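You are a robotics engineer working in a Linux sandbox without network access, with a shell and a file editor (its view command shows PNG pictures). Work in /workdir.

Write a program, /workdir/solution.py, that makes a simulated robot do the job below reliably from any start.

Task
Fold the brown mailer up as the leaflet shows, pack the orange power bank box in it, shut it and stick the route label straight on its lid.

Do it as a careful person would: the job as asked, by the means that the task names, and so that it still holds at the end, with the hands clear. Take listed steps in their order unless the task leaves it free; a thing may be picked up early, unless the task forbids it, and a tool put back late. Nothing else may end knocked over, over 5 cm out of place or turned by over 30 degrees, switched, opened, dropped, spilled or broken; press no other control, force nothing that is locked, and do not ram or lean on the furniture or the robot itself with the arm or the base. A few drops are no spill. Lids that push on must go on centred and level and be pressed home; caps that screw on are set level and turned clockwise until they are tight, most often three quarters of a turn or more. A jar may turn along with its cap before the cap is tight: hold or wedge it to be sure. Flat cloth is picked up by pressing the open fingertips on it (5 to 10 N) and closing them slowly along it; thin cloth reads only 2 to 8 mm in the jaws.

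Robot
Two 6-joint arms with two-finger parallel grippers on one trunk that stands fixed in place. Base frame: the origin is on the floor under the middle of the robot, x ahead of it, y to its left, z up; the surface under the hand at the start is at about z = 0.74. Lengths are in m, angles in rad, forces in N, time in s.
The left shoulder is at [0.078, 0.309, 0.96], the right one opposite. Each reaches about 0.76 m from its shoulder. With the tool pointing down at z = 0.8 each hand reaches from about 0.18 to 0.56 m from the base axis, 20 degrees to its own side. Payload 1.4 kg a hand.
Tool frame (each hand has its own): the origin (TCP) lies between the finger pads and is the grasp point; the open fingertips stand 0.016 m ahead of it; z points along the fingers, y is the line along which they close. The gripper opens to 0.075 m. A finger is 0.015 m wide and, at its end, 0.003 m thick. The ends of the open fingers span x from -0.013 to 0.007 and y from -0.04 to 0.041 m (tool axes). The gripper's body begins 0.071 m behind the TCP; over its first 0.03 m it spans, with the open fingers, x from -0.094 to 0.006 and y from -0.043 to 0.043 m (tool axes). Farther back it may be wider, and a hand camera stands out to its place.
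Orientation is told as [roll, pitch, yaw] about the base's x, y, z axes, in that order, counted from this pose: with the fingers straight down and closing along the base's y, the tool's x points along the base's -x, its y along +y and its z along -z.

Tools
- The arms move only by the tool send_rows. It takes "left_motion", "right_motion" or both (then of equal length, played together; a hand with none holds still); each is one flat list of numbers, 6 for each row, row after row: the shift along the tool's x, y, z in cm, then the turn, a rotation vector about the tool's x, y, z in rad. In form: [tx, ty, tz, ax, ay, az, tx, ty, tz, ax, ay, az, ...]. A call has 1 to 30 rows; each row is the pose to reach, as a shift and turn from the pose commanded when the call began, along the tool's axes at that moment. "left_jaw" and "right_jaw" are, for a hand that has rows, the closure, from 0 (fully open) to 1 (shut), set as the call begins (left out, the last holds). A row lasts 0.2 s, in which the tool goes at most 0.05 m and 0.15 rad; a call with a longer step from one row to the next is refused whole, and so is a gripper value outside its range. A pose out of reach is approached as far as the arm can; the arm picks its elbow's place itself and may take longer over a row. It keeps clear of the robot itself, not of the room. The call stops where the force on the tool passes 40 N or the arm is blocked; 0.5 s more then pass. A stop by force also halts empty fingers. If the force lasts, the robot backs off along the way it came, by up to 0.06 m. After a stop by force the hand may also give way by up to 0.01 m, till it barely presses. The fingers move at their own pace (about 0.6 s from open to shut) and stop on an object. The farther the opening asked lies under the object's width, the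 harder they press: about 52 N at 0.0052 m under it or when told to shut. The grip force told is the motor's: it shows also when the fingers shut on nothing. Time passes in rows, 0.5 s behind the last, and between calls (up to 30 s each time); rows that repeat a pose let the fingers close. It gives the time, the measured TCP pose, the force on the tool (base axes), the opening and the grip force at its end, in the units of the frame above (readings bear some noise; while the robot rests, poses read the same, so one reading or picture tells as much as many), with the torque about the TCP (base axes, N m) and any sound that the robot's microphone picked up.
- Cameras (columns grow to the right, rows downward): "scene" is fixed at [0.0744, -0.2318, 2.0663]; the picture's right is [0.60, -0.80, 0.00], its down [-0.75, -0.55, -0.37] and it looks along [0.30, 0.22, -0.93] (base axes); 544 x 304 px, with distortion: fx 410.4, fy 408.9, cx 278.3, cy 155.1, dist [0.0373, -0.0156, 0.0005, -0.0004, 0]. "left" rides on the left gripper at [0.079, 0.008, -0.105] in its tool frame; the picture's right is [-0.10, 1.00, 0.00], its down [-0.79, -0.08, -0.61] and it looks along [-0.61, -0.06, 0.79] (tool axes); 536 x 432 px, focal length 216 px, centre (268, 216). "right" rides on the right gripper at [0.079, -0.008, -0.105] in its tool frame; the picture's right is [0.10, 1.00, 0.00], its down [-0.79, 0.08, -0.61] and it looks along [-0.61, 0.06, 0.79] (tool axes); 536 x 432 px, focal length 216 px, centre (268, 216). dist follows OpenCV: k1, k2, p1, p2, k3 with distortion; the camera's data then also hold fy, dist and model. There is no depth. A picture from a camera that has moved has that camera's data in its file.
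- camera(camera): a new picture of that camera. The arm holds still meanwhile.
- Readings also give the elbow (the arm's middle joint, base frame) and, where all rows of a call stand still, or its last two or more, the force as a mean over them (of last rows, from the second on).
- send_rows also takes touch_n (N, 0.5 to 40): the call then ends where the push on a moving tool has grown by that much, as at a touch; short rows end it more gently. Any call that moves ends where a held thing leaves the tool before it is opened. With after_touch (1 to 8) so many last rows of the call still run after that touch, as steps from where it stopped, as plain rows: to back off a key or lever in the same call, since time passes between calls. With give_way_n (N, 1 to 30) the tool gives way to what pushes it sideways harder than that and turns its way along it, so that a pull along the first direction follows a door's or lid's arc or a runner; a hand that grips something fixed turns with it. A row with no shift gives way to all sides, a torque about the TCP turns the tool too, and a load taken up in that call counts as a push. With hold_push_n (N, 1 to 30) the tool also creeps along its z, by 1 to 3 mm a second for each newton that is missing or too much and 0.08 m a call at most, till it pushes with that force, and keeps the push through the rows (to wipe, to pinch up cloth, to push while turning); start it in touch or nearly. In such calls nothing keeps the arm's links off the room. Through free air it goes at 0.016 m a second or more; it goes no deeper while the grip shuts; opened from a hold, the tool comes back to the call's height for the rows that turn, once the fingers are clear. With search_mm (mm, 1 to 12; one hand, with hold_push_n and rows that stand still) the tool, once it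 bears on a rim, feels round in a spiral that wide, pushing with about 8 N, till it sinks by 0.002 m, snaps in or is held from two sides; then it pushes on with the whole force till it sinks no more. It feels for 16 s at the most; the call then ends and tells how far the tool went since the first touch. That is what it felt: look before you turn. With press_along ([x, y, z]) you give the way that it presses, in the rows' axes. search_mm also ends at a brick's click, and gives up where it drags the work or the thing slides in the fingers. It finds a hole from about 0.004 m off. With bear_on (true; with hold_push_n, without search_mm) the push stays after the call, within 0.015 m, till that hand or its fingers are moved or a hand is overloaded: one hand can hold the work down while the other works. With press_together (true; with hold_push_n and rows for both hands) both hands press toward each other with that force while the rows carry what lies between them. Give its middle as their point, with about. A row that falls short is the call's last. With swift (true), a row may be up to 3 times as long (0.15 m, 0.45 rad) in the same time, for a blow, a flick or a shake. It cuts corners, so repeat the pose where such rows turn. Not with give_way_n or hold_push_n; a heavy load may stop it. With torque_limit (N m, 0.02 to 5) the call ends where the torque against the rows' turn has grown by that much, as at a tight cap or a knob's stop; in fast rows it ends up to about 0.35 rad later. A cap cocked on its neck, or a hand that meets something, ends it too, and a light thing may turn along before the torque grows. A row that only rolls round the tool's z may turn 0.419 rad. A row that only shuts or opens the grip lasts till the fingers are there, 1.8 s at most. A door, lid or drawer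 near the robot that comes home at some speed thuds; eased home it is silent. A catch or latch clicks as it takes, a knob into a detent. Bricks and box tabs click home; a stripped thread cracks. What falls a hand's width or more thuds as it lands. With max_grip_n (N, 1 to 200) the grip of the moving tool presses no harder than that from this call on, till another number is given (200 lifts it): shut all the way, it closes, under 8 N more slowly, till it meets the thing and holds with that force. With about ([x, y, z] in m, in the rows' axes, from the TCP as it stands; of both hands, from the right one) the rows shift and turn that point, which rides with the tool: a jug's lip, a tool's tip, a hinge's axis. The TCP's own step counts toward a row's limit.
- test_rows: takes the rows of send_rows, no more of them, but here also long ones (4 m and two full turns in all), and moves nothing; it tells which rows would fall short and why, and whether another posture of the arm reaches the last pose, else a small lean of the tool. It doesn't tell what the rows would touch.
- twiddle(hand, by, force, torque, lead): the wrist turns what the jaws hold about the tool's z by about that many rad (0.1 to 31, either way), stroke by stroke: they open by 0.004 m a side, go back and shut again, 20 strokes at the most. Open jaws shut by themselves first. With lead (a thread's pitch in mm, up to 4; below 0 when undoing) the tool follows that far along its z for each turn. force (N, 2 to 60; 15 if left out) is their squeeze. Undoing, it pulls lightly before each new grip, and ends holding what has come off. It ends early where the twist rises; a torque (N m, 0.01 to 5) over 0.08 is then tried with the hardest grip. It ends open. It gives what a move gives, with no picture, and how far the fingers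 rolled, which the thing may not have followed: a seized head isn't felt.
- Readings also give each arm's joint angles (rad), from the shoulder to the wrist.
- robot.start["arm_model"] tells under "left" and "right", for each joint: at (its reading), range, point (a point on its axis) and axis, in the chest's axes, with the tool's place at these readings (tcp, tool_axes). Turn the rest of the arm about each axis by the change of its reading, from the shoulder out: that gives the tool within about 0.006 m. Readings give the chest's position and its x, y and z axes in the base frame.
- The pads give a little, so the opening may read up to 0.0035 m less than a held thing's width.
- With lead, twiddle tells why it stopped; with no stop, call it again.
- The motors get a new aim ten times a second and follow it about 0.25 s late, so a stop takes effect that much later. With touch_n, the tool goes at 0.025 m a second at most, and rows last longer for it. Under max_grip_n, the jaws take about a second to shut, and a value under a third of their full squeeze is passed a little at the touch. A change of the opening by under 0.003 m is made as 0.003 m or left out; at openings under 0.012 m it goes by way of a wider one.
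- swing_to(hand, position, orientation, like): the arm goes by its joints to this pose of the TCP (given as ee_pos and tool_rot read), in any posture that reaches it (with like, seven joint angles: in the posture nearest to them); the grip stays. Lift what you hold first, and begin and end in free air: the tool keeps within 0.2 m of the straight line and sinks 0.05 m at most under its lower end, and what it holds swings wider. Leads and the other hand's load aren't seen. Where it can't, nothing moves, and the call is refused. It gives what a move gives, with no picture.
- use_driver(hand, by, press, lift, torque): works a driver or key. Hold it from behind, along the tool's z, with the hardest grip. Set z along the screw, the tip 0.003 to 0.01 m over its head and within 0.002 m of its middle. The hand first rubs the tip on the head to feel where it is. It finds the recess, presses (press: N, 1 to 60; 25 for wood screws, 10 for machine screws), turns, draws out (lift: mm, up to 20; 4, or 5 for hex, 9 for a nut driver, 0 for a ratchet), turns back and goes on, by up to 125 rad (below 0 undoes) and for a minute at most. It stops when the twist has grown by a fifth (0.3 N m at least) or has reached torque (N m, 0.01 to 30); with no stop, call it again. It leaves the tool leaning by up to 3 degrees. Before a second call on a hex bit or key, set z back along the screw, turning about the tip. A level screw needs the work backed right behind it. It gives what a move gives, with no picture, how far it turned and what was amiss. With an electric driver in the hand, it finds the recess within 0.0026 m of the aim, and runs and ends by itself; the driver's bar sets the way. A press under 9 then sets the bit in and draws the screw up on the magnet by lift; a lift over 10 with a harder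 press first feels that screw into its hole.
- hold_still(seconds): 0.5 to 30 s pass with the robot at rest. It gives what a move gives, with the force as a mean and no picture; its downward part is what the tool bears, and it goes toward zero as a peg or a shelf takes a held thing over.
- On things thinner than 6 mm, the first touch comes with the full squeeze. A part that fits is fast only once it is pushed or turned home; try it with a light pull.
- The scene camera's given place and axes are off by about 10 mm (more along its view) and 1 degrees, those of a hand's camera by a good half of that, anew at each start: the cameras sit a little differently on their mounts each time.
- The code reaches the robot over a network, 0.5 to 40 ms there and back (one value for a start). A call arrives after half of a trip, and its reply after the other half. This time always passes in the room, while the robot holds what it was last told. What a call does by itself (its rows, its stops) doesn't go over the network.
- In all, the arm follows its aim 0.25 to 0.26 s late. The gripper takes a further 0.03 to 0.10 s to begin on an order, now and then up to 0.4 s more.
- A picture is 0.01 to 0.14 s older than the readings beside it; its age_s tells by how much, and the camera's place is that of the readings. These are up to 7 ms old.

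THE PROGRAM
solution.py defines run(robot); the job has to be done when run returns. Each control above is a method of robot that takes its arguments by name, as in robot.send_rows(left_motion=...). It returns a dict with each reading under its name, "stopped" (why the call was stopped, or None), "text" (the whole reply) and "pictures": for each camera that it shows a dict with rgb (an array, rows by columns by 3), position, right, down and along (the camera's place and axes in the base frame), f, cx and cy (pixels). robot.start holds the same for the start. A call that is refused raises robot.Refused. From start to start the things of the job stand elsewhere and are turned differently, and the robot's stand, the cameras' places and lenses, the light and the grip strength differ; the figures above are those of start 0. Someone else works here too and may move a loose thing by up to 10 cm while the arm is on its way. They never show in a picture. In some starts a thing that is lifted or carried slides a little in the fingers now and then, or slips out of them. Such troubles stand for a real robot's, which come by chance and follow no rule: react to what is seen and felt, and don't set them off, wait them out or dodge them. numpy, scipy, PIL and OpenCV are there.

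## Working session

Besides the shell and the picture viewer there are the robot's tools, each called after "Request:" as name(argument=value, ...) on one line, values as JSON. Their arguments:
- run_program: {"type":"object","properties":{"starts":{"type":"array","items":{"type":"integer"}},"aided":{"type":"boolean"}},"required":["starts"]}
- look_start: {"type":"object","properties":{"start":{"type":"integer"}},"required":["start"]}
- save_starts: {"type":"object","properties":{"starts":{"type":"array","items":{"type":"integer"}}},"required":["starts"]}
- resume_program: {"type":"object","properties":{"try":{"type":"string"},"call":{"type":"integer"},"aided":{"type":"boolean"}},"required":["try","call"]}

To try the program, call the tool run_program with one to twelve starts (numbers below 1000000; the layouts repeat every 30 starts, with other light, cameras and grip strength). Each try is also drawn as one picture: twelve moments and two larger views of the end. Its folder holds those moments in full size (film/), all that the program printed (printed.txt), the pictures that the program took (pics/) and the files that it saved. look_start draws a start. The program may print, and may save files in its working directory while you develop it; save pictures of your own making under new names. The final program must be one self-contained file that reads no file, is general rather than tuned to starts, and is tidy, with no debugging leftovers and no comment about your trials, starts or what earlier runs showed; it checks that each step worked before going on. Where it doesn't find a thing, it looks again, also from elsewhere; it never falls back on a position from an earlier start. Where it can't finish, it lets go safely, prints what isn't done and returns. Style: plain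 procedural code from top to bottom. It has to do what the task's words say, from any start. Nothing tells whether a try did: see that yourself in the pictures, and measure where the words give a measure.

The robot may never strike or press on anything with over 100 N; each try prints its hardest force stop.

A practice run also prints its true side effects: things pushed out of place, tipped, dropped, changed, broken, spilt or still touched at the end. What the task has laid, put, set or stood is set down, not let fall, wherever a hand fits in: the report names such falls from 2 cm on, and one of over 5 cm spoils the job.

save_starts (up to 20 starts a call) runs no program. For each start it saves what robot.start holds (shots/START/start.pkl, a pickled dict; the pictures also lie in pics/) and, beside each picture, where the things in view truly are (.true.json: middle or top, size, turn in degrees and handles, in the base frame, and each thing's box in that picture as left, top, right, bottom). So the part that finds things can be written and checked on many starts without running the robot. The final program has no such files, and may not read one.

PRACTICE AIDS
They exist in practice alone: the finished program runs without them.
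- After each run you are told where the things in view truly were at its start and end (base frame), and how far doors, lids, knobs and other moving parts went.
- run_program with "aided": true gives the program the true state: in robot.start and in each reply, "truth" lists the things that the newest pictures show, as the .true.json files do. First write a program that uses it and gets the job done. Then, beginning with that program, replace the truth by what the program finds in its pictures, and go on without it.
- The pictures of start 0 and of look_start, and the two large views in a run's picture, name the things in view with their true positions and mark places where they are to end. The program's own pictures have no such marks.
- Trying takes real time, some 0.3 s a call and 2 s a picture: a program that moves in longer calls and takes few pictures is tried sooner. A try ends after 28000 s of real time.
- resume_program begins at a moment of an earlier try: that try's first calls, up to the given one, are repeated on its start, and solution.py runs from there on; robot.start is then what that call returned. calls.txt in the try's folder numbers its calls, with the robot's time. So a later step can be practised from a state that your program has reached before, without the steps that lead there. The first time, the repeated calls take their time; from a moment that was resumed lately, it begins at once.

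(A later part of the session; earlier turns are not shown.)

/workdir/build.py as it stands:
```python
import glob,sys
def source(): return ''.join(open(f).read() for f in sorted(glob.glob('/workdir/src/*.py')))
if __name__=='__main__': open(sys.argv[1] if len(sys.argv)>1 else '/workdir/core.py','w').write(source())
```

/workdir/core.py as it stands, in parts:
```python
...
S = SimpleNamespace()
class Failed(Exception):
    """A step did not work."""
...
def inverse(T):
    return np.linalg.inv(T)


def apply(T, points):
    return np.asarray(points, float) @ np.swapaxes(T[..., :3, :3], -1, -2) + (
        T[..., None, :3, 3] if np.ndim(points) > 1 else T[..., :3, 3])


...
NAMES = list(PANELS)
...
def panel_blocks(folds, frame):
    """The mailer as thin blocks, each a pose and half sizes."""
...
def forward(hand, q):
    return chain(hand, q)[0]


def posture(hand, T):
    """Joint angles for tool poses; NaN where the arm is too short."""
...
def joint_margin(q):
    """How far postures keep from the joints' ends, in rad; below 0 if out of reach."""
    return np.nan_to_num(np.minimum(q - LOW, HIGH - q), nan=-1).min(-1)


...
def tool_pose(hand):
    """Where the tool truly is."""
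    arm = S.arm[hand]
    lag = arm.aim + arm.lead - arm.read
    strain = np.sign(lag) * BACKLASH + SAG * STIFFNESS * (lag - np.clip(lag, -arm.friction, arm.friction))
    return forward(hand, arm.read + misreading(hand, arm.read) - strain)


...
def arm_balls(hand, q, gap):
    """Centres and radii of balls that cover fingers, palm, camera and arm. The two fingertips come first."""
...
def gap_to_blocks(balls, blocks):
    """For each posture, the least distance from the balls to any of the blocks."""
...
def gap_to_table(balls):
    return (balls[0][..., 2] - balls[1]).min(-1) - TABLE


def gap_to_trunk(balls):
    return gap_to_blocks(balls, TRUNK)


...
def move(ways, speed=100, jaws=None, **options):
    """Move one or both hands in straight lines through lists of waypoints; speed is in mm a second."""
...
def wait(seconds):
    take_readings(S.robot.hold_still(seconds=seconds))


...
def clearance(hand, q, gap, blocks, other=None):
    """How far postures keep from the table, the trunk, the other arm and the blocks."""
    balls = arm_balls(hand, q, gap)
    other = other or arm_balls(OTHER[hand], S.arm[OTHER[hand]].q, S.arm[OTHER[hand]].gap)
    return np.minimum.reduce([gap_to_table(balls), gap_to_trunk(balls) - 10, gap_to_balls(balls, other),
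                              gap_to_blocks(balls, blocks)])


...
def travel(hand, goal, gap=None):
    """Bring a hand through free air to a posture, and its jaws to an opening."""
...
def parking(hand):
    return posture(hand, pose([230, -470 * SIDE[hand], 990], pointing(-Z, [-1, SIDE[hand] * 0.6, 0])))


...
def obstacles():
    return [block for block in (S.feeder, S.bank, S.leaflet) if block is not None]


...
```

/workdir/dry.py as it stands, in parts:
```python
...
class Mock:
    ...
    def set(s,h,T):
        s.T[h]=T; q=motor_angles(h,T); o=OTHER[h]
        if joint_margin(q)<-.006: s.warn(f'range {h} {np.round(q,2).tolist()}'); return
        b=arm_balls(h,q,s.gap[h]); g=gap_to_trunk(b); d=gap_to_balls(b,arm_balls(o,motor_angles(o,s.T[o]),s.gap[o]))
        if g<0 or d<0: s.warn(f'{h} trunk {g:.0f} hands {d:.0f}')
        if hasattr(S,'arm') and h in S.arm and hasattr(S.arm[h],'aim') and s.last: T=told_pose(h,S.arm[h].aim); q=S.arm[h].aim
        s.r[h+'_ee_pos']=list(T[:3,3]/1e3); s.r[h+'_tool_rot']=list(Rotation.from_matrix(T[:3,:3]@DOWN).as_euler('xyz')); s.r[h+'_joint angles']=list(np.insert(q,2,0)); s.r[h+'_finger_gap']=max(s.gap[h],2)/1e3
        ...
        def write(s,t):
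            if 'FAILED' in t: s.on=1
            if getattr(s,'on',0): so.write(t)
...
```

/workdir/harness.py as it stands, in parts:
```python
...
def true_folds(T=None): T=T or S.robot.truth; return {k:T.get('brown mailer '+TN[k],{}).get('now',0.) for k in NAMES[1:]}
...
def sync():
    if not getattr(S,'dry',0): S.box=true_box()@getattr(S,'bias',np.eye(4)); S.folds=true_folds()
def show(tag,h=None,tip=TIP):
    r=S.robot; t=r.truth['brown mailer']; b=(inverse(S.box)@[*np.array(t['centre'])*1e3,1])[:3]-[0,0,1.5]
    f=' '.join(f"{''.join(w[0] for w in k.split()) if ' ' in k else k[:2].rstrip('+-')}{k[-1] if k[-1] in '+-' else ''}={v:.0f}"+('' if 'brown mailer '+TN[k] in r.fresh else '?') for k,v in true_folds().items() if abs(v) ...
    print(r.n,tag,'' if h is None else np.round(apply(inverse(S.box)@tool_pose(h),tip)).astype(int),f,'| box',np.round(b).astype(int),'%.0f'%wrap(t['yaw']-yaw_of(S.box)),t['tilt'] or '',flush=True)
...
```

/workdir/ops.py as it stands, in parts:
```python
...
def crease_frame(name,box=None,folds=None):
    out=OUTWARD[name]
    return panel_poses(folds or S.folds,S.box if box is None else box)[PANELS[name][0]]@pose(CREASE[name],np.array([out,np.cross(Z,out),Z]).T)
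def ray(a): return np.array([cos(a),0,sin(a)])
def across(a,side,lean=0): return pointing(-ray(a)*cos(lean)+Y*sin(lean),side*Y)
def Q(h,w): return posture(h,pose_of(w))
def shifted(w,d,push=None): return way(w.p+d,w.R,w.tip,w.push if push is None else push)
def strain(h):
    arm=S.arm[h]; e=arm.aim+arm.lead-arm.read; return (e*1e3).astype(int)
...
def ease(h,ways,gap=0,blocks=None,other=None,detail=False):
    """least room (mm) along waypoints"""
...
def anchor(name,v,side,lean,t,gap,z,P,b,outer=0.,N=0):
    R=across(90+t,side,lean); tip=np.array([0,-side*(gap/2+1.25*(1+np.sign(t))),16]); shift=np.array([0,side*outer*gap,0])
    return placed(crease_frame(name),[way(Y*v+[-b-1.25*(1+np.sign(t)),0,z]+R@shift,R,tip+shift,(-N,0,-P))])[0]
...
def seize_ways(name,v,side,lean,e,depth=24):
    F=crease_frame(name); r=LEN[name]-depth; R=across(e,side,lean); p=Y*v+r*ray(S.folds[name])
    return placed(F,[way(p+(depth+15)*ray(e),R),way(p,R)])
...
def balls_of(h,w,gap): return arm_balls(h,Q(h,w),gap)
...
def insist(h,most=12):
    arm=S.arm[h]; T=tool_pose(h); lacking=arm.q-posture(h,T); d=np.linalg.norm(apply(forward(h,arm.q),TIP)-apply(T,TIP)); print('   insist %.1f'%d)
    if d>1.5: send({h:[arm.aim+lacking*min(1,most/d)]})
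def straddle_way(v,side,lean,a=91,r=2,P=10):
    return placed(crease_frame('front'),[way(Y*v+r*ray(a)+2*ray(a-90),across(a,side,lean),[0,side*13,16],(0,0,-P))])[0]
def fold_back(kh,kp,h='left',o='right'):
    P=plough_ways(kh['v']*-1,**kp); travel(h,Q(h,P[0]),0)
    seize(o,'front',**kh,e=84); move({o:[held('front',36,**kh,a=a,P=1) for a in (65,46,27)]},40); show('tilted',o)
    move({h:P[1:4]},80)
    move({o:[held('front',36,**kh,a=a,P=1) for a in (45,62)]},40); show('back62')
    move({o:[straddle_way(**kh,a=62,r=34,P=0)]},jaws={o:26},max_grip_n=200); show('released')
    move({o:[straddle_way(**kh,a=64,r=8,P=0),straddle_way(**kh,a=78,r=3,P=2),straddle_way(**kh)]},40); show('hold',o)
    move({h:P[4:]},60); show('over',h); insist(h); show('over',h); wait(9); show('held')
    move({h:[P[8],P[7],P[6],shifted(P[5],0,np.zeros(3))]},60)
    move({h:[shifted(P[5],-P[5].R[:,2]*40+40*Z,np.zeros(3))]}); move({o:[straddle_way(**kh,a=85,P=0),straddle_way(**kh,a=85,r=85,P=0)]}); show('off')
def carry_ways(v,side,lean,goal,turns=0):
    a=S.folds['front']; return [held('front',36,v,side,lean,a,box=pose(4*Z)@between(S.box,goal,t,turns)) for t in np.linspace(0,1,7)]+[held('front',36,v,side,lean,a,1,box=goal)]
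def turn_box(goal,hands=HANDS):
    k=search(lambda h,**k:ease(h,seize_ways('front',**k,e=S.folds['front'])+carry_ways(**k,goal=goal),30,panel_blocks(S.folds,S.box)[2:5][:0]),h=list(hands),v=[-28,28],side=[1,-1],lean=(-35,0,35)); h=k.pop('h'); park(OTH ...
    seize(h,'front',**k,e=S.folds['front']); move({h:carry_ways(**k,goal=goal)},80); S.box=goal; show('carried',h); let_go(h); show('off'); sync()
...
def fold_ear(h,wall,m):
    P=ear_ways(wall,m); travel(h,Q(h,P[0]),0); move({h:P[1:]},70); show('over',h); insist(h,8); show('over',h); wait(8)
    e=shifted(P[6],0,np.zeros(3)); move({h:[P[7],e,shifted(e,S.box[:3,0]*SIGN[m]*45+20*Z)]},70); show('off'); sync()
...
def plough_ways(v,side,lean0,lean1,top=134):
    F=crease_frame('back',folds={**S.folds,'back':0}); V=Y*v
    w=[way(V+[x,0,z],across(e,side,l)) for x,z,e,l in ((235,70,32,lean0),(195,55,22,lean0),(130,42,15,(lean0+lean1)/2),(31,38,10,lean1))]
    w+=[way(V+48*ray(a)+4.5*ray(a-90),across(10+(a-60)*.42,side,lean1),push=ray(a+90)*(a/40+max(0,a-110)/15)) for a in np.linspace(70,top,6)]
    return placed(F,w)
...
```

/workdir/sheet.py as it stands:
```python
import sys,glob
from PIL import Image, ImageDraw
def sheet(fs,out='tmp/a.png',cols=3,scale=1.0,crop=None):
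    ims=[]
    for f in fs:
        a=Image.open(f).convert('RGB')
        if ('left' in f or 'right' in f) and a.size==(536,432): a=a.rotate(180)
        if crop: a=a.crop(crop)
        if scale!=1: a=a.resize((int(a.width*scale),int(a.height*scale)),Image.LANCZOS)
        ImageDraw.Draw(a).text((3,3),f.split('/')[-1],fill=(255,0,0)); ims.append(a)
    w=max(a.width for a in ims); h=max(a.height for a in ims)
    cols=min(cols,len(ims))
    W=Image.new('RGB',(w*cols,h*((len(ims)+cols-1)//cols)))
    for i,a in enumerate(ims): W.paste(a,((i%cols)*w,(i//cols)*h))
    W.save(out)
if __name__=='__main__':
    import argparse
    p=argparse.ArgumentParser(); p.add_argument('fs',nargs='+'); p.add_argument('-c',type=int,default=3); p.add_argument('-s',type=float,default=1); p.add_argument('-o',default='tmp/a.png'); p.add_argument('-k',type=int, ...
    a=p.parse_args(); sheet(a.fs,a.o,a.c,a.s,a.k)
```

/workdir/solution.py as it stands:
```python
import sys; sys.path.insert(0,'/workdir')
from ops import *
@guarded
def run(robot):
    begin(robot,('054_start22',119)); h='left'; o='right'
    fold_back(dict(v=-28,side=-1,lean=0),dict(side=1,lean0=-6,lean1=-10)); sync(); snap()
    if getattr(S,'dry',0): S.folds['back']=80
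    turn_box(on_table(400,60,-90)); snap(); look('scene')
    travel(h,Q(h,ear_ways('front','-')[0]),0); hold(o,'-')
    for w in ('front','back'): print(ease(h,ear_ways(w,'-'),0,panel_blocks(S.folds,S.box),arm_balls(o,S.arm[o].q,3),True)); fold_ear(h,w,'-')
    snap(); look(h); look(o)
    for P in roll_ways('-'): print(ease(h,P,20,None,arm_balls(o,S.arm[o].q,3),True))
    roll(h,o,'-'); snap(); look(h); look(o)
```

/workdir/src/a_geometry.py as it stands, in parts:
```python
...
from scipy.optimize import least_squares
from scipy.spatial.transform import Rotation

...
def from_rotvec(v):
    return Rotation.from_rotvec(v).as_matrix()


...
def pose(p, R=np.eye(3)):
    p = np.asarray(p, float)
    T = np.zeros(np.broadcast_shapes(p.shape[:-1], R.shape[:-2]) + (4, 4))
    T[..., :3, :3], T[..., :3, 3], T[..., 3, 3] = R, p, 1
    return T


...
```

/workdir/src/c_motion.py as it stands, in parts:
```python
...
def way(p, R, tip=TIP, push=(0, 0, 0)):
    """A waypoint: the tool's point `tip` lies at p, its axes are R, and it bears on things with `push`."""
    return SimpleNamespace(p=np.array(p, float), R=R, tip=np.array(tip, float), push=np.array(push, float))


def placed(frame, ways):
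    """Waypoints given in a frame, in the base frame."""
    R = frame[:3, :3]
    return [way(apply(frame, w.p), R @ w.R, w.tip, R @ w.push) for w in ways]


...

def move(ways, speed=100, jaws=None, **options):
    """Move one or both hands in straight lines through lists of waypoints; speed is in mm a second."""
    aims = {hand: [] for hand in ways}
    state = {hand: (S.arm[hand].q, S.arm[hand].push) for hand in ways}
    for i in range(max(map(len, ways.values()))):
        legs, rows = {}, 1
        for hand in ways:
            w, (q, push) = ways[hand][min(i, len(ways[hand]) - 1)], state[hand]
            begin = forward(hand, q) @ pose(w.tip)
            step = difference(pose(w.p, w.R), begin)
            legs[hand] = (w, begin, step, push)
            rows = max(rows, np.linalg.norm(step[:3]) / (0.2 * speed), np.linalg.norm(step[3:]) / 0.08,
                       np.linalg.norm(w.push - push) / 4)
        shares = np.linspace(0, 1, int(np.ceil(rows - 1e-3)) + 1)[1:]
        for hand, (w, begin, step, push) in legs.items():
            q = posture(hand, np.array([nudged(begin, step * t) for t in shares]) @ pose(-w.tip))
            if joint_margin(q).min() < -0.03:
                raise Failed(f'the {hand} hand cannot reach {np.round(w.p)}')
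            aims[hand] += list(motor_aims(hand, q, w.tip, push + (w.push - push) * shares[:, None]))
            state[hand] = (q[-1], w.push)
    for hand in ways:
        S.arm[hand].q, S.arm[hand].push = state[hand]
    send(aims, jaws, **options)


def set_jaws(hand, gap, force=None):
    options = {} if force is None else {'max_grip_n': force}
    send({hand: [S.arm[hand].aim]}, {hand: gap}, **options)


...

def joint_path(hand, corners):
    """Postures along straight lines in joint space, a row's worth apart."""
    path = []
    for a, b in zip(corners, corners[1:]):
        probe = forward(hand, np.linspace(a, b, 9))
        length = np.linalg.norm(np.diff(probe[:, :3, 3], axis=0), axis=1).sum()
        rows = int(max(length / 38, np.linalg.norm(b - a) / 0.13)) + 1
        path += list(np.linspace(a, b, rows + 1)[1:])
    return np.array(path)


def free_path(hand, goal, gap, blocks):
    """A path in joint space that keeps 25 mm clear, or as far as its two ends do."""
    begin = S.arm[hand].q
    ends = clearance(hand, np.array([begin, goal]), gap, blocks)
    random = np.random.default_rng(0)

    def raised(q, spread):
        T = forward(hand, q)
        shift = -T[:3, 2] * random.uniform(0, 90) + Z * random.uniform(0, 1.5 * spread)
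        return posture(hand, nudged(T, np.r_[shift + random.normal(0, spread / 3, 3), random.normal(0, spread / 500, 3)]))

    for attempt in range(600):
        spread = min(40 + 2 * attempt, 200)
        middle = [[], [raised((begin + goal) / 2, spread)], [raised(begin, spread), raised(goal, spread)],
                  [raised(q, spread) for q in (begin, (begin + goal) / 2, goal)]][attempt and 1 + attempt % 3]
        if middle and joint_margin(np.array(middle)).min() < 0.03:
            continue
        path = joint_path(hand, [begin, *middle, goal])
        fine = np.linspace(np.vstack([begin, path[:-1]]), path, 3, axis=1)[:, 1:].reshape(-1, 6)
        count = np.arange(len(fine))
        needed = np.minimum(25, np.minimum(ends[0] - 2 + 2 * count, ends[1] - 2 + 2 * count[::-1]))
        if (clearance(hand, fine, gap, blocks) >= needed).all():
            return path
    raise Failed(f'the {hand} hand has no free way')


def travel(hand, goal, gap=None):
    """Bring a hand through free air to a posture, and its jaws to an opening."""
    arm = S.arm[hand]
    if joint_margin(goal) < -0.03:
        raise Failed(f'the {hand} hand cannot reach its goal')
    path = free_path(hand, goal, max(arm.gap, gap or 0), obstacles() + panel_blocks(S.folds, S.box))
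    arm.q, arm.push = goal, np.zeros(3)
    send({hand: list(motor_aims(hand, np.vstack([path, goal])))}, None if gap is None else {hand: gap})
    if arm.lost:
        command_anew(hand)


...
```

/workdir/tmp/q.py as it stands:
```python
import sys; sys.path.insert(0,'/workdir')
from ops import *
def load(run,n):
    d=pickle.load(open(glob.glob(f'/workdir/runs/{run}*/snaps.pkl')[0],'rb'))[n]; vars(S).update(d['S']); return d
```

Request:
resume_program(try="054_start22", call=119, aided=true)

```text
start 22: the program ran to its end; ended at 307 s after 32 calls; force stops 0; side effects: post box left side is still touched; post box left inner is still touched; picture: runs/058_start22/film.png
truly, at the start (base frame, m): brown mailer middle [0.358, -0.009, 0.741], turned -56.0 degrees; orange power bank box middle [0.404, 0.321, 0.755], turned 10.0 degrees; brown mailer inside top [0.361, -0.006, 0.743], turned -56.0 degrees; route label middle [0.483, -0.341, 0.815], turned -88.0 degrees; brown mailer left wall top middle [0.274, 0.117, 0.741], turned to -0.0 degrees (shut 90.0, open 0.0); brown mailer left outer wall middle [0.293, 0.09, 0.741], turned to -0.0 degrees (shut 90.0, open 0.0); brown mailer left back ear middle [0.365, 0.125, 0.741], turned to 0.0 degrees (shut 90.0, open 0.0); brown mailer left inner wall middle [0.257, 0.144, 0.741], turned to -0.0 degrees (shut 90.0, open 0.0); brown mailer left front ear middle [0.232, 0.037, 0.741], turned to -0.0 degrees (shut 90.0, open 0.0); brown mailer left lid wing middle [0.437, 0.162, 0.741], turned to 0.0 degrees (shut 90.0, open 0.0); brown mailer back wall middle [0.426, 0.036, 0.741], turned to -0.0 degrees (shut 90.0, open 0.0); brown mailer front wall middle [0.291, -0.053, 0.741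], turned to 0.0 degrees (shut 90.0, open 0.0); brown mailer lid middle [0.492, 0.08, 0.741], turned to -0.0 degrees (shut 90.0, open 0.0); brown mailer tuck flap middle [0.555, 0.122, 0.741], turned to -0.0 degrees (shut 90.0, open 0.0); brown mailer right back ear middle [0.484, -0.054, 0.741], turned to 0.0 degrees (shut 90.0, open 0.0); brown mailer right outer wall middle [0.423, -0.107, 0.741], turned to -0.0 degrees (shut 90.0, open 0.0)
truly, at the end (base frame, m): brown mailer middle [0.371, -0.159, 0.808], turned -17.0 degrees; orange power bank box middle [0.369, 0.584, 0.755], turned 16.0 degrees; brown mailer inside top [0.369, -0.163, 0.807], turned -17.0 degrees; route label middle [0.483, -0.341, 0.815], turned -88.0 degrees; brown mailer left outer wall middle [0.258, -0.124, 0.8], turned to 2.6 degrees (shut 90.0, open 0.0); brown mailer left front ear middle [0.286, -0.076, 0.77], turned to -0.1 degrees (shut 90.0, open 0.0); brown mailer front wall middle [0.388, -0.108, 0.774], turned to 79.9 degrees (shut 90.0, open 0.0); brown mailer left back ear middle [0.245, -0.201, 0.797], turned to 0.1 degrees (shut 90.0, open 0.0); brown mailer back wall middle [0.347, -0.234, 0.802], turned to 25.1 degrees (shut 90.0, open 0.0); brown mailer left lid wing middle [0.232, -0.277, 0.771], turned to 0.6 degrees (shut 90.0, open 0.0); brown mailer right front ear middle [0.491, -0.14, 0.78], turned to 0.1 degrees (shut 90.0, open 0.0); brown mailer lid middle [0.326, -0.306, 0.776], turned to -1.0 degrees (shut 90.0, open 0.0); brown mailer right outer wall middle [0.483, -0.194, 0.813], turned to 1.3 degrees (shut 90.0, open 0.0); brown mailer right back ear middle [0.45, -0.265, 0.808], turned to 0.1 degrees (shut 90.0, open 0.0); brown mailer right wall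 top middle [0.515, -0.204, 0.814], turned to 0.2 degrees (shut 90.0, open 0.0); brown mailer tuck flap middle [0.306, -0.375, 0.752], turned to -0.7 degrees (shut 90.0, open 0.0)
truly, parts that move: brown mailer left wall top turns from 90 (shut) to 0 (open) degrees: -0 at the start, -0.1 to 0.9 on the way, 0.9 at the end; brown mailer left outer wall turns from 90 (shut) to 0 (open) degrees: -0 at the start, -0.2 to 2.7 on the way, 2.6 at the end; brown mailer left back ear turns from 90 (shut) to 0 (open) degrees: 0 at the start, 0 to 0.5 on the way, 0.1 at the end; brown mailer left inner wall turns from 90 (shut) to 0 (open) degrees: -0 at the start, -0.1 to 0.6 on the way, 0.6 at the end; brown mailer left front ear turns from 90 (shut) to 0 (open) degrees: -0 at the start, -1.7 to 0.1 on the way, -0.1 at the end; brown mailer left lid wing turns from 90 (shut) to 0 (open) degrees: 0 at the start, 0 to 0.6 on the way, 0.6 at the end; brown mailer back wall turns from 90 (shut) to 0 (open) degrees: -0 at the start, -0.6 to 56.8 on the way, 25.1 at the end; brown mailer front wall turns from 90 (shut) to 0 (open) degrees: 0 at the start, 0 to 102.7 on the way, 79.9 at the end
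127 seized gap 2.5 [-30 -54  33] fr=84 | box [1 1 0] -1 
128 tilted [-30 -85  17] fr=50 | box [-1 -9 20] 0 23
130 back62  fr=86 ou-=2 | box [  0 -14  20] 1 23
131 released  fr=95 | box [ -3 -19  20] 0 22
132 hold [-26 -49  11] fr=102 ba=14 li=8 ou+=2 fe-=-2 ou-=3 | box [ -2 -10  12] 0 13
133 over [-34  37  21] fr=103 ba=56 li=6 ou+=3 ou-=3 | box [ -3 -14  10] 2 11
   insist 24.7
134 over [-35  37  20] fr=102 ba=57 li=6 ou+=3 ou-=3 | box [ -3 -14  10] 2 11
135 held  fr=103 ba=57 li=4 ou+=3 ou-=3 | box [ -2 -14  10] 2 12
138 off  fr=91 ba=35 li=2 | box [-7 -6 44] -2 10
== snap 138  t=280
   chose {'h': 'left', 'v': 28, 'side': -1, 'lean': 8} 33
146 seized gap 0.0 [ 28 -49  33] fr=91 ba=31 | box [ 22 -86  52] -4 91
147 carried [ 23 -55  31] fr=86 ba=29 | box [198 -28  86] 79 164
149 off  fr=86 ba=29 | box [198 -28  86] 79 164
== snap 149  t=303
FAILED [('run', 9), ('travel', 486), ('send', 378)] the arm fell short of a pose
```

```bash
cd /workdir
python - <<'E'
s=open('ops.py').read()
a=s.index('def straddle_way'); b=s.index('def carry_ways')
s=s[:a]+'''def straddle_way(v,side,lean,z=1.5,P=12,t=3): return anchor('front',v,side,lean,t,75,z,P,25)
def press_back(kh,kp,h='left',o='right'):
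    P=plough_ways(kh['v']*-1,**kp); travel(h,Q(h,P[1]),0)
    travel(o,Q(o,straddle_way(**kh,z=85,P=0)),75); move({o:[straddle_way(**kh,z=6,P=0)]},70); move({o:[straddle_way(**kh,z=-3,P=0),straddle_way(**kh)]},30); show('hold',o)
    move({h:P[2:]},70); show('over',h); insist(h); show('over',h); wait(9); show('held')
    move({h:[P[8],P[7],P[6],shifted(P[5],0,np.zeros(3))]},60)
    move({h:[shifted(P[5],-P[5].R[:,2]*40+40*Z,np.zeros(3))]}); move({o:[straddle_way(**kh,P=0),straddle_way(**kh,z=85,P=0)]}); show('off')
'''+s[b:]
open('ops.py','w').write(s)
s=open('harness.py').read()
s=s.replace("S.folds=true_folds()\n","S.folds=true_folds()\n    if S.robot.truth['brown mailer']['tilt']>8 and not getattr(S,'dry',0): raise Failed('tilted')\n")
open('harness.py','w').write(s)
E
sed -i "s/('054_start22',119)/('057_start22',142)/; s/fold_back(/press_back(/" solution.py;  V=1 python dry.py 22 057 142 2>&1 | grep '!!\|FAIL\|dry'
```

```text
FAILED [('run', 8), ('turn_box', 95), ('seize', 55)] the left hand has no free way
dry end t=31
```

Request:
resume_program(try="057_start22", call=142, aided=true)

```text
start 22: the program ran to its end; ended at 317 s after 11 calls; force stops 0; side effects: post box lid is still touched; picture: runs/059_start22/film.png
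truly, at the start (base frame, m): brown mailer middle [0.358, -0.009, 0.741], turned -56.0 degrees; orange power bank box middle [0.404, 0.321, 0.755], turned 10.0 degrees; brown mailer inside top [0.361, -0.006, 0.743], turned -56.0 degrees; route label middle [0.483, -0.341, 0.815], turned -88.0 degrees; brown mailer left wall top middle [0.274, 0.117, 0.741], turned to -0.0 degrees (shut 90.0, open 0.0); brown mailer left outer wall middle [0.293, 0.09, 0.741], turned to -0.0 degrees (shut 90.0, open 0.0); brown mailer left back ear middle [0.365, 0.125, 0.741], turned to 0.0 degrees (shut 90.0, open 0.0); brown mailer left inner wall middle [0.257, 0.144, 0.741], turned to -0.0 degrees (shut 90.0, open 0.0); brown mailer left front ear middle [0.232, 0.037, 0.741], turned to -0.0 degrees (shut 90.0, open 0.0); brown mailer left lid wing middle [0.437, 0.162, 0.741], turned to 0.0 degrees (shut 90.0, open 0.0); brown mailer back wall middle [0.426, 0.036, 0.741], turned to -0.0 degrees (shut 90.0, open 0.0); brown mailer front wall middle [0.291, -0.053, 0.741], turned to 0.0 degrees (shut 90.0, open 0.0); brown mailer lid middle [0.492, 0.08, 0.741], turned to -0.0 degrees (shut 90.0, open 0.0); brown mailer tuck flap middle [0.555, 0.122, 0.741], turned to -0.0 degrees (shut 90.0, open 0.0); brown mailer right back ear middle [0.484, -0.054, 0.741], turned to 0.0 degrees (shut 90.0, open 0.0); brown mailer right outer wall middle [0.423, -0.107, 0.741], turned to -0.0 degrees (shut 90.0, open 0.0)
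truly, at the end (base frame, m): brown mailer middle [0.401, 0.038, 0.741], turned 2.0 degrees; orange power bank box middle [0.369, 0.584, 0.755], turned 16.0 degrees; brown mailer inside top [0.401, 0.042, 0.743], turned 2.0 degrees; route label middle [0.483, -0.341, 0.815], turned -88.0 degrees; brown mailer lid middle [0.398, 0.14, 0.838], turned to -0.8 degrees (shut 90.0, open 0.0); brown mailer tuck flap middle [0.396, 0.176, 0.905], turned to -1.4 degrees (shut 90.0, open 0.0); brown mailer left lid wing middle [0.299, 0.136, 0.838], turned to 0.6 degrees (shut 90.0, open 0.0); brown mailer back wall middle [0.399, 0.103, 0.768], turned to 62.8 degrees (shut 90.0, open 0.0); brown mailer left back ear middle [0.292, 0.098, 0.767], turned to 0.5 degrees (shut 90.0, open 0.0); brown mailer right lid wing middle [0.496, 0.143, 0.838], turned to 0.0 degrees (shut 90.0, open 0.0); brown mailer right back ear middle [0.506, 0.106, 0.766], turned to 0.1 degrees (shut 90.0, open 0.0); brown mailer left outer wall middle [0.283, 0.034, 0.742], turned to 0.2 degrees (shut 90.0, open 0.0); brown mailer front wall middle [0.403, -0.017, 0.771], turned to 83.8 degrees (shut 90.0, open 0.0); brown mailer left wall top middle [0.25, 0.032, 0.742], turned to 0.0 degrees (shut 90.0, open 0.0); brown mailer left front ear middle [0.296, -0.021, 0.769], turned to -1.3 degrees (shut 90.0, open 0.0); brown mailer right outer wall middle [0.519, 0.042, 0.742], turned to 0.3 degrees (shut 90.0, open 0.0)
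truly, parts that move: brown mailer left wall top turns from 90 (shut) to 0 (open) degrees: -0 at the start, -0 to -0 on the way, 0 at the end; brown mailer left outer wall turns from 90 (shut) to 0 (open) degrees: -0 at the start, -0 to 1.9 on the way, 0.2 at the end; brown mailer left back ear turns from 90 (shut) to 0 (open) degrees: 0 at the start, 0 to 0.5 on the way, 0.5 at the end; brown mailer left inner wall turns from 90 (shut) to 0 (open) degrees: -0 at the start, -0 to -0 on the way, -0 at the end; brown mailer left front ear turns from 90 (shut) to 0 (open) degrees: -0 at the start, -1.3 to -0 on the way, -1.3 at the end; brown mailer left lid wing turns from 90 (shut) to 0 (open) degrees: 0 at the start, 0 to 0.6 on the way, 0.6 at the end; brown mailer back wall turns from 90 (shut) to 0 (open) degrees: -0 at the start, -0.6 to 105.7 on the way, 62.8 at the end; brown mailer front wall turns from 90 (shut) to 0 (open) degrees: 0 at the start, 0 to 86.4 on the way, 83.8 at the end
146 hold [-25 -66   8] fr=84 ba=46 | box [0 0 0] 0 
147 over [-25  42  25] fr=84 ba=106 li=-10 tu=-2 | box [ 1 -3  0] 1 
   insist 25.1
148 over [-26  39  26] fr=84 ba=105 li=-9 tu=-2 | box [ 1 -7  0] 2 
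149 held  fr=84 ba=105 li=-9 tu=-2 | box [ 1 -7  0] 2 
152 off  fr=84 ba=63 | box [ 1 -8  0] 2 
== snap 152  t=313
   chose {'h': 'left', 'v': -28, 'side': -1, 'lean': 8} 29
FAILED [('run', 8), ('turn_box', 95), ('seize', 55)] the left hand has no free way
```

```bash
cd /workdir; cat runs/059_start22/log.txt | cut -c1-150; ls runs/059_start22/film; cat > tmp/r.py <<'E'
from q import *
load('057',142)
for lean in (0,15):
  w=straddle_way(-28,-1,lean); c,r=balls_of('right',w,75); c=apply(inverse(S.box),c); i=np.argsort(-(c[:,1]+r))[:4]; print(i,np.c_[c[i],r[i]])
E
cd tmp; python r.py; cd ..; python sheet.py runs/059_start22/film/0[89]* runs/059_start22/film/1* -c 4 -s 1.2 -k 200 0 460 300
```

```text
143 send_rows l F[-6 -6  3] push[0 0 0] lag[ -7  35 -27  36  17 -28]
144 send_rows r F[ 8  8 -1] push[0 0 0] lag[ -2 -41  15 -19  14 -13]
145 send_rows r F[ 0 -1  2] push[0 0 0] lag[ -2  27   7 -20  12 -12]
146 send_rows r F[-4 -3 17] push[  0   0 -12] lag[ -2  98  43 -36  74  27]
147 send_rows l F[-2 12  0] push[ 0 -4 -3] lag[ 51 -17 -33  14 -38  27]
148 send_rows l F[-1 12 -2] push[ 0 -4 -3] lag[  57  -16  -36  -55 -110   31]
149 hold_still l F[-2 12 -1] push[ 0 -4 -3] lag[  53  -14  -32  -56 -109   31] | r F[-2 -2 18] push[  0   0 -12] lag[  5  96  46 -55  72  23]
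150 send_rows l F[-3  1  3] push[0 0 0] lag[ -1  19 -11 -41 -35  31]
151 send_rows l F[-1 -3 -4] push[0 0 0] lag[-10 -26 -20  64 -27 -40]
152 send_rows r F[ 0  1 -3] push[0 0 0] lag[  6 -35 -16  26 -11 -13]
153 send_rows r F[ 5 -3  1] push[0 0 0] lag[  1 -25  21  14 -15 -14]
00_229s.png
01_241s.png
02_241s.png
03_255s.png
04_255s.png
05_276s.png
06_276s.png
07_291s.png
08_291s.png
09_307s.png
10_307s.png
11_317s.png
[33 12 10 16] [[ 71.1 -11.3 184.9  40. ]
 [  2.  -13.3  63.5  13. ]
 [-24.  -13.3  63.5  13. ]
 [ 57.  -12.7  75.5  12. ]]
[33 16 12 10] [[ 18.6  -7.8 203.6  40. ]
 [ 35.2 -11.7  95.   12. ]
 [-14.8 -13.   69.2  13. ]
 [-39.9 -13.4  62.5  13. ]]
```

View /workdir/tmp/a.png

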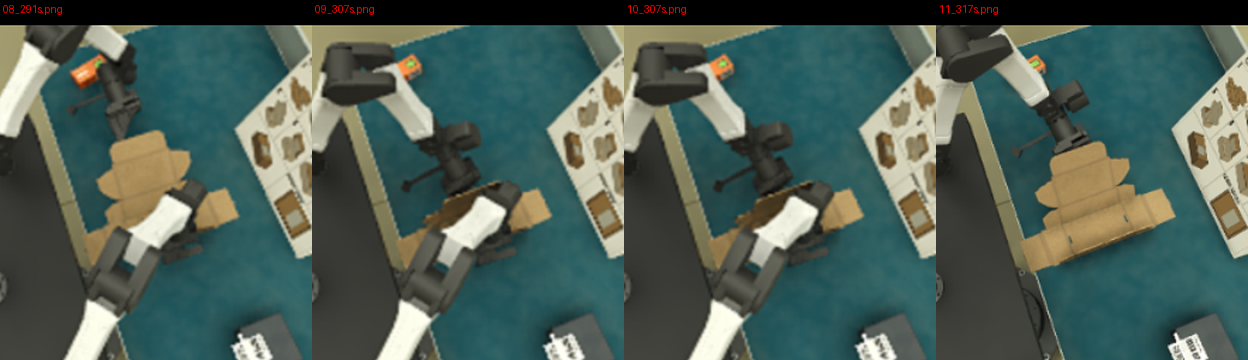

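```bash
cd /workdir
python - <<'E'
s=open('src/c_motion.py').read()
s=s.replace("""        count = np.arange(len(fine))
        needed = np.minimum(25, np.minimum(ends[0] - 2 + 2 * count, ends[1] - 2 + 2 * count[::-1]))""","""        slope = np.arange(len(fine)) * max(2 - attempt / 100, 0.1)
        needed = np.minimum(25, np.minimum(ends[0] + slope, ends[1] + slope[::-1]) - 2)""")
s=s.replace("""def move(ways, speed=100, jaws=None, **options):""","""def move(ways, speed=100, jaws=None, extra=0, **options):""").replace("""push + (w.push - push) * shares[:, None]))""","""push + (w.push - push) * shares[:, None]) + extra)""")
s=s.replace("""def set_jaws(""",'''def drive(hand, ways, most=20, speed=60):
    """Go through waypoints against a springy load, making up after each for what the arm lacks, by `most` mm at most."""
    arm, extra = S.arm[hand], np.zeros(6)
    for w in ways:
        move({hand: [w]}, speed, extra=extra)
        extra = extra + 0.8 * (arm.q - posture(hand, tool_pose(hand)))
        extra *= min(1, most / max(np.linalg.norm(apply(forward(hand, arm.q + extra), w.tip) - w.p), 1))


def set_jaws(''')
open('src/c_motion.py','w').write(s)
s=open('ops.py').read()
a=s.index('def press_back'); b=s.index('def carry_ways')
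s=s[:a]+'''def prop_ways(v,side,lean,e=56):
    return placed(crease_frame('front'),[way(Y*v+[x,0,z],across(a,side,lean),push=(0,0,-P)) for x,z,a,P in ((-22,85,70,0),(-33,40,66,0),(-36,5,e,0),(-36,-2,e,0),(-36,3,e,12))])
def press_back(kh,kp,h='left',o='right'):
    P=plough_ways(kh['v']*-1,**kp,top=142); H=prop_ways(**kh); travel(h,Q(h,P[1]),0)
    travel(o,Q(o,H[0]),0); move({o:H[1:]},50); show('hold',o)
    move({h:P[2:5]},70)
    drive(h,P[5:]+P[-1:]*2,25); show('over',h); print(strain(h)); wait(9); show('held')
    move({h:[P[8],P[7],P[6],shifted(P[5],0,np.zeros(3))]},60)
    move({h:[shifted(P[5],-P[5].R[:,2]*40+40*Z,np.zeros(3))]}); move({o:H[2::-1]}); show('off')
'''+s[b:]
s=s.replace("V+48*ray(a)+4.5*ray(a-90),across(10+(a-60)*.42,side,lean1),push=ray(a+90)*(a/40+max(0,a-110)/15))","V+47*ray(a)+4.5*ray(a-90),across(10+(a-60)*.42,side,lean1),push=ray(a+90)*(a-50)/17)")
s=s.replace("ease(h,seize_ways('front',**k,e=S.folds['front'])+carry_ways(**k,goal=goal),30,panel_blocks(S.folds,S.box)[2:5][:0])","min(ease(h,seize_ways('front',**k,e=S.folds['front']),30,panel_blocks(S.folds,S.box)[2:5])-8,ease(h,carry_ways(**k,goal=goal),0),ease(h,carry_ways(**k,goal=goal)[-1:],0,panel_blocks(S.folds,goal)[2:5])-8)")
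s=s.replace("""travel(h,Q(h,P[0]),0); move({h:P[1:]},70); show('over',h); insist(h,8); show('over',h); wait(8)""","""travel(h,Q(h,P[0]),0); move({h:P[1:5]},70); drive(h,P[5:]+P[-1:],10); show('over',h); wait(8)""")
open('ops.py','w').write(s)
E
python build.py
cat > tmp/r.py <<'E'
from q import *
load('059',152)
F={**S.folds,'back':130,'lid':0}; B=panel_blocks(F,S.box); B=B[3:5]+[B[NAMES.index('wing'+m)] for m in '+-']
for v in (-28,-50):
 for side in (1,-1):
  for lean in (0,15,30):
    H=prop_ways(v,side,lean); print(v,side,lean,ease('right',H,0,None,balls_of('left',plough_ways(-v,1,-6,-10,142)[-1],0),True),round(gap_to_blocks(balls_of('right',H[-1],0),B)))
E
cd tmp; python r.py
```

```text
-28 1 0 -100.39408739160432 -25
-28 1 15 -100.26815809010323 -20
-28 1 30 -100.18458712233101 -4
-28 -1 0 [ 43.  78.  27. 117.  20.] -29
-28 -1 15 [ 60.  36.  26. 173.  20.] -8
-28 -1 30 [ 74.   1.  24. 193.  20.] -9
-50 1 0 -100.35593663481379 -23
-50 1 15 -100.226419648979 -6
-50 1 30 -100.13901945989443 -4
-50 -1 0 [ 49.  56.  27. 140.  20.] -28
-50 -1 15 [ 65.  14.  26. 185.  20.] -8
-50 -1 30 [ 76. -20.  24. 198.  20.] -9
```

```bash
cd /workdir; sed -i "s/dict(v=-28,side=-1,lean=0)/dict(v=-28,side=-1,lean=15)/" solution.py;  V=1 python dry.py 22 057 142 2>&1 | grep '!!\|FAIL\|dry\|chose'
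```

```text
   chose {'h': 'left', 'v': -28, 'side': -1, 'lean': 9} 26
dry end t=137
```

Request:
resume_program(try="057_start22", call=142, aided=true)

```text
start 22: the program ran to its end; ended at 327 s after 16 calls; force stops 0; side effects: none; picture: runs/060_start22/film.png
truly, at the start (base frame, m): brown mailer middle [0.358, -0.009, 0.741], turned -56.0 degrees; orange power bank box middle [0.404, 0.321, 0.755], turned 10.0 degrees; brown mailer inside top [0.361, -0.006, 0.743], turned -56.0 degrees; route label middle [0.483, -0.341, 0.815], turned -88.0 degrees; brown mailer left wall top middle [0.274, 0.117, 0.741], turned to -0.0 degrees (shut 90.0, open 0.0); brown mailer left outer wall middle [0.293, 0.09, 0.741], turned to -0.0 degrees (shut 90.0, open 0.0); brown mailer left back ear middle [0.365, 0.125, 0.741], turned to 0.0 degrees (shut 90.0, open 0.0); brown mailer left inner wall middle [0.257, 0.144, 0.741], turned to -0.0 degrees (shut 90.0, open 0.0); brown mailer left front ear middle [0.232, 0.037, 0.741], turned to -0.0 degrees (shut 90.0, open 0.0); brown mailer left lid wing middle [0.437, 0.162, 0.741], turned to 0.0 degrees (shut 90.0, open 0.0); brown mailer back wall middle [0.426, 0.036, 0.741], turned to -0.0 degrees (shut 90.0, open 0.0); brown mailer front wall middle [0.291, -0.053, 0.741], turned to 0.0 degrees (shut 90.0, open 0.0); brown mailer lid middle [0.492, 0.08, 0.741], turned to -0.0 degrees (shut 90.0, open 0.0); brown mailer tuck flap middle [0.555, 0.122, 0.741], turned to -0.0 degrees (shut 90.0, open 0.0); brown mailer right back ear middle [0.484, -0.054, 0.741], turned to 0.0 degrees (shut 90.0, open 0.0); brown mailer right outer wall middle [0.423, -0.107, 0.741], turned to -0.0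 degrees (shut 90.0, open 0.0)
truly, at the end (base frame, m): brown mailer middle [0.401, 0.047, 0.741], turned 0.0 degrees; orange power bank box middle [0.369, 0.584, 0.755], turned 16.0 degrees; brown mailer inside top [0.401, 0.051, 0.743], turned 0.0 degrees; route label middle [0.483, -0.341, 0.815], turned -88.0 degrees; brown mailer lid middle [0.401, 0.121, 0.848], turned to -3.0 degrees (shut 90.0, open 0.0); brown mailer left lid wing middle [0.303, 0.12, 0.848], turned to 0.6 degrees (shut 90.0, open 0.0); brown mailer tuck flap middle [0.401, 0.139, 0.922], turned to -0.0 degrees (shut 90.0, open 0.0); brown mailer back wall middle [0.401, 0.104, 0.771], turned to 79.4 degrees (shut 90.0, open 0.0); brown mailer left back ear middle [0.294, 0.103, 0.769], turned to -1.4 degrees (shut 90.0, open 0.0); brown mailer right lid wing middle [0.499, 0.121, 0.848], turned to 0.0 degrees (shut 90.0, open 0.0); brown mailer right back ear middle [0.509, 0.105, 0.769], turned to -1.4 degrees (shut 90.0, open 0.0); brown mailer left outer wall middle [0.283, 0.046, 0.742], turned to 0.0 degrees (shut 90.0, open 0.0); brown mailer left wall top middle [0.251, 0.046, 0.742], turned to 0.0 degrees (shut 90.0, open 0.0); brown mailer front wall middle [0.402, -0.016, 0.768], turned to 67.5 degrees (shut 90.0, open 0.0); brown mailer left front ear middle [0.294, -0.017, 0.767], turned to -1.3 degrees (shut 90.0, open 0.0); brown mailer left inner wall middle [0.219, 0.045, 0.742], turned to -0.0 degrees (shut 90.0, open 0.0)
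truly, parts that move: brown mailer left wall top turns from 90 (shut) to 0 (open) degrees: -0 at the start, -0 to -0 on the way, 0 at the end; brown mailer left outer wall turns from 90 (shut) to 0 (open) degrees: -0 at the start, -0 to 0.8 on the way, 0 at the end; brown mailer left back ear turns from 90 (shut) to 0 (open) degrees: 0 at the start, -6.5 to 0.5 on the way, -1.4 at the end; brown mailer left inner wall turns from 90 (shut) to 0 (open) degrees: -0 at the start, -0 to -0 on the way, -0 at the end; brown mailer left front ear turns from 90 (shut) to 0 (open) degrees: -0 at the start, -1.3 to -0 on the way, -1.3 at the end; brown mailer left lid wing turns from 90 (shut) to 0 (open) degrees: 0 at the start, 0 to 0.6 on the way, 0.6 at the end; brown mailer back wall turns from 90 (shut) to 0 (open) degrees: -0 at the start, -0 to 137.9 on the way, 79.4 at the end; brown mailer front wall turns from 90 (shut) to 0 (open) degrees: 0 at the start, 0 to 83.8 on the way, 67.5 at the end
145 hold [-28 -15   8] fr=62 ba=44 | box [1 1 0] 0 
153 over [-28  19  33] fr=61 ba=137 li=-16 tu=-2 be+=-5 be-=-5 | box [1 1 0] 0 
[ 37  46  22 -22 -10 -25]
154 held  fr=61 ba=138 li=-16 tu=-2 be+=-6 be-=-6 | box [1 0 0] 0 
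157 off  fr=68 ba=79 li=-3 | box [1 1 0] 0 
== snap 157  t=319
   chose {'h': 'left', 'v': -28, 'side': -1, 'lean': 30} 23
FAILED [('run', 8), ('turn_box', 98), ('seize', 55)] the left hand has no free way
```

```bash
cd /workdir
cat > tmp/r.py <<'E'
from q import *
load('060',157); h='left'
a,b=seize_ways('front',-28,-1,30,68); B=obstacles()+panel_blocks(S.folds,S.box)
print(S.arm[h].q,Q(h,a),S.arm['right'].q,parking('right'))
S.arm['right'].q=parking('right')
print(clearance(h,np.array([S.arm[h].q,Q(h,a)]),45,B))
for q in (S.arm[h].q,Q(h,a)):
    bl=arm_balls(h,q,45); print([round(float(gap_to_blocks(bl,[x]))) for x in B],gap_to_table(bl),gap_to_trunk(bl))
E
cd tmp; python r.py
```

```text
[-0.1  0.6  2.3  0.1  0.4  0.2] [1.  0.9 1.2 1.  2.2 0.9] [0.7 0.5 1.7 0.4 1.5 0.7] [-0.7  0.1  1.7  1.4  1.6 -0.2]
[ 6.8 24.4]
[424, 245, 156, 91, 172, 45, 7, 23, 210, 124, 152, 192, 196, 80, 178, 65, 103, 142, 147, 36] 74.68777395966822 81.53109329607214
[178, 560, 218, 76, 24, 116, 116, 143, 114, 163, 138, 190, 196, 157, 57, 128, 94, 121, 122, 125] 59.97963196023568 58.63552159581158
```

```bash
cd /workdir; python - <<'E'
s=open('src/c_motion.py').read()
a=s.index('def free_path'); b=s.index('def travel')
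s=s[:a]+'''def stopovers(hand, begin, goal, count):
    """Random postures above and behind those on the direct way between two."""
    random = np.random.default_rng(0)
    T = forward(hand, begin + (goal - begin) * np.clip(random.uniform(-1, 2, (count, 1)), 0, 1))
    fingers, spread = T[:, :3, 2], random.uniform(0.1, 1, (count, 1))
    shift = spread * (Z * random.uniform(0, 300, (count, 1)) + random.normal(0, 50, (count, 3)))
    tilt = spread * (np.cross(Z, fingers) * random.random((count, 1)) + random.normal(0, 0.25, (count, 3)))
    q = posture(hand, pose(T[:, :3, 3] + shift - fingers * random.uniform(0, 90, (count, 1)), from_rotvec(tilt) @ T[:, :3, :3]))
    return q[joint_margin(q) > 0.05]


def free_path(hand, goal, gap, blocks):
    """A short path in joint space that keeps 25 mm clear, or near its two ends as far as they do."""
    ends = np.array([S.arm[hand].q, goal])
    room, places = clearance(hand, ends, gap, blocks), forward(hand, ends)[:, :3, 3]

    def is_free(q, gain):
        away = np.linalg.norm(forward(hand, q)[:, None, :3, 3] - places, axis=-1)
        return clearance(hand, q, gap, blocks) >= np.minimum(25, (room - 2 + gain * away).min(1))

    for count, gain in ((100, 0.1), (200, 0.03), (400, 0)):
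        nodes = stopovers(hand, *ends, count)
        nodes = np.vstack([ends, nodes[is_free(nodes, 2 * gain)]])
        cost = np.linalg.norm(nodes[:, None] - nodes, axis=-1) ** 1.2 + 0.4
        checked = set()
        for _ in range(400):
            lengths, toward = dijkstra(cost, indices=1, return_predecessors=True)
            if lengths[0] > 100:
                break
            route = [0]
            while route[-1] != 1:
                route.append(toward[route[-1]])
            for leg in set(zip(route, route[1:])) - checked:
                if is_free(joint_path(hand, nodes[list(leg)], 3), gain).all():
                    checked.add(leg)
                else:
                    cost[leg] = cost[leg[::-1]] = 1e3
            if checked >= set(zip(route, route[1:])):
                return joint_path(hand, nodes[route])
    raise Failed(f'the {hand} hand has no free way')


'''+s[b:]
s=s.replace('''def joint_path(hand, corners):
    """Postures along straight lines in joint space, a row's worth apart."""''','''def joint_path(hand, corners, per_row=1):
    """Postures along straight lines in joint space, so many to a row."""''').replace("np.linspace(a, b, rows + 1)[1:])\n    return np.array(path)","np.linspace(a, b, rows * per_row + 1)[1:])\n    return np.array(path)")
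open('src/c_motion.py','w').write(s)
s=open('src/a_geometry.py').read()
s=s.replace("from scipy.spatial.transform","from scipy.sparse.csgraph import dijkstra\nfrom scipy.spatial.transform")
open('src/a_geometry.py','w').write(s)
E
python build.py; cat > tmp/r.py <<'E'
from q import *
load('060',157); h='left'
a,b=seize_ways('front',-28,-1,30,68); B=obstacles()+panel_blocks(S.folds,S.box)
S.arm['right'].q=parking('right')
t=time.time(); p=free_path(h,Q(h,a),45,B); print(time.time()-t,len(p)); print(np.c_[forward(h,p)[:,:3,3],clearance(h,p,45,B)].astype(int)[::2].tolist())
E
cd tmp; python r.py; cd ..; python - <<'E'
s=open('solution.py').read()
a=s.index("    press_back"); b=s.index("    turn_box")
s=s[:a]+s[b:]
open('solution.py','w').write(s.replace("('057_start22',142)","('060_start22',157)"))
E
V=1 python dry.py 22 060 157 2>&1 | grep '!!\|FAIL\|dry\|chose'
```

```text
1.1284754276275635 30
[[373, 164, 859, 9], [390, 177, 887, 14], [399, 192, 920, 20], [398, 208, 955, 36], [388, 224, 993, 69], [380, 217, 1019, 84], [378, 186, 1036, 79], [372, 156, 1054, 82], [375, 123, 1036, 61], [375, 88, 1017, 56], [369, 51, 999, 73], [359, 12, 981, 72], [366, -4, 936, 69], [369, -19, 891, 71], [367, -32, 845, 35]]
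   chose {'h': 'left', 'v': -28, 'side': -1, 'lean': 30} 23
dry end t=100
```

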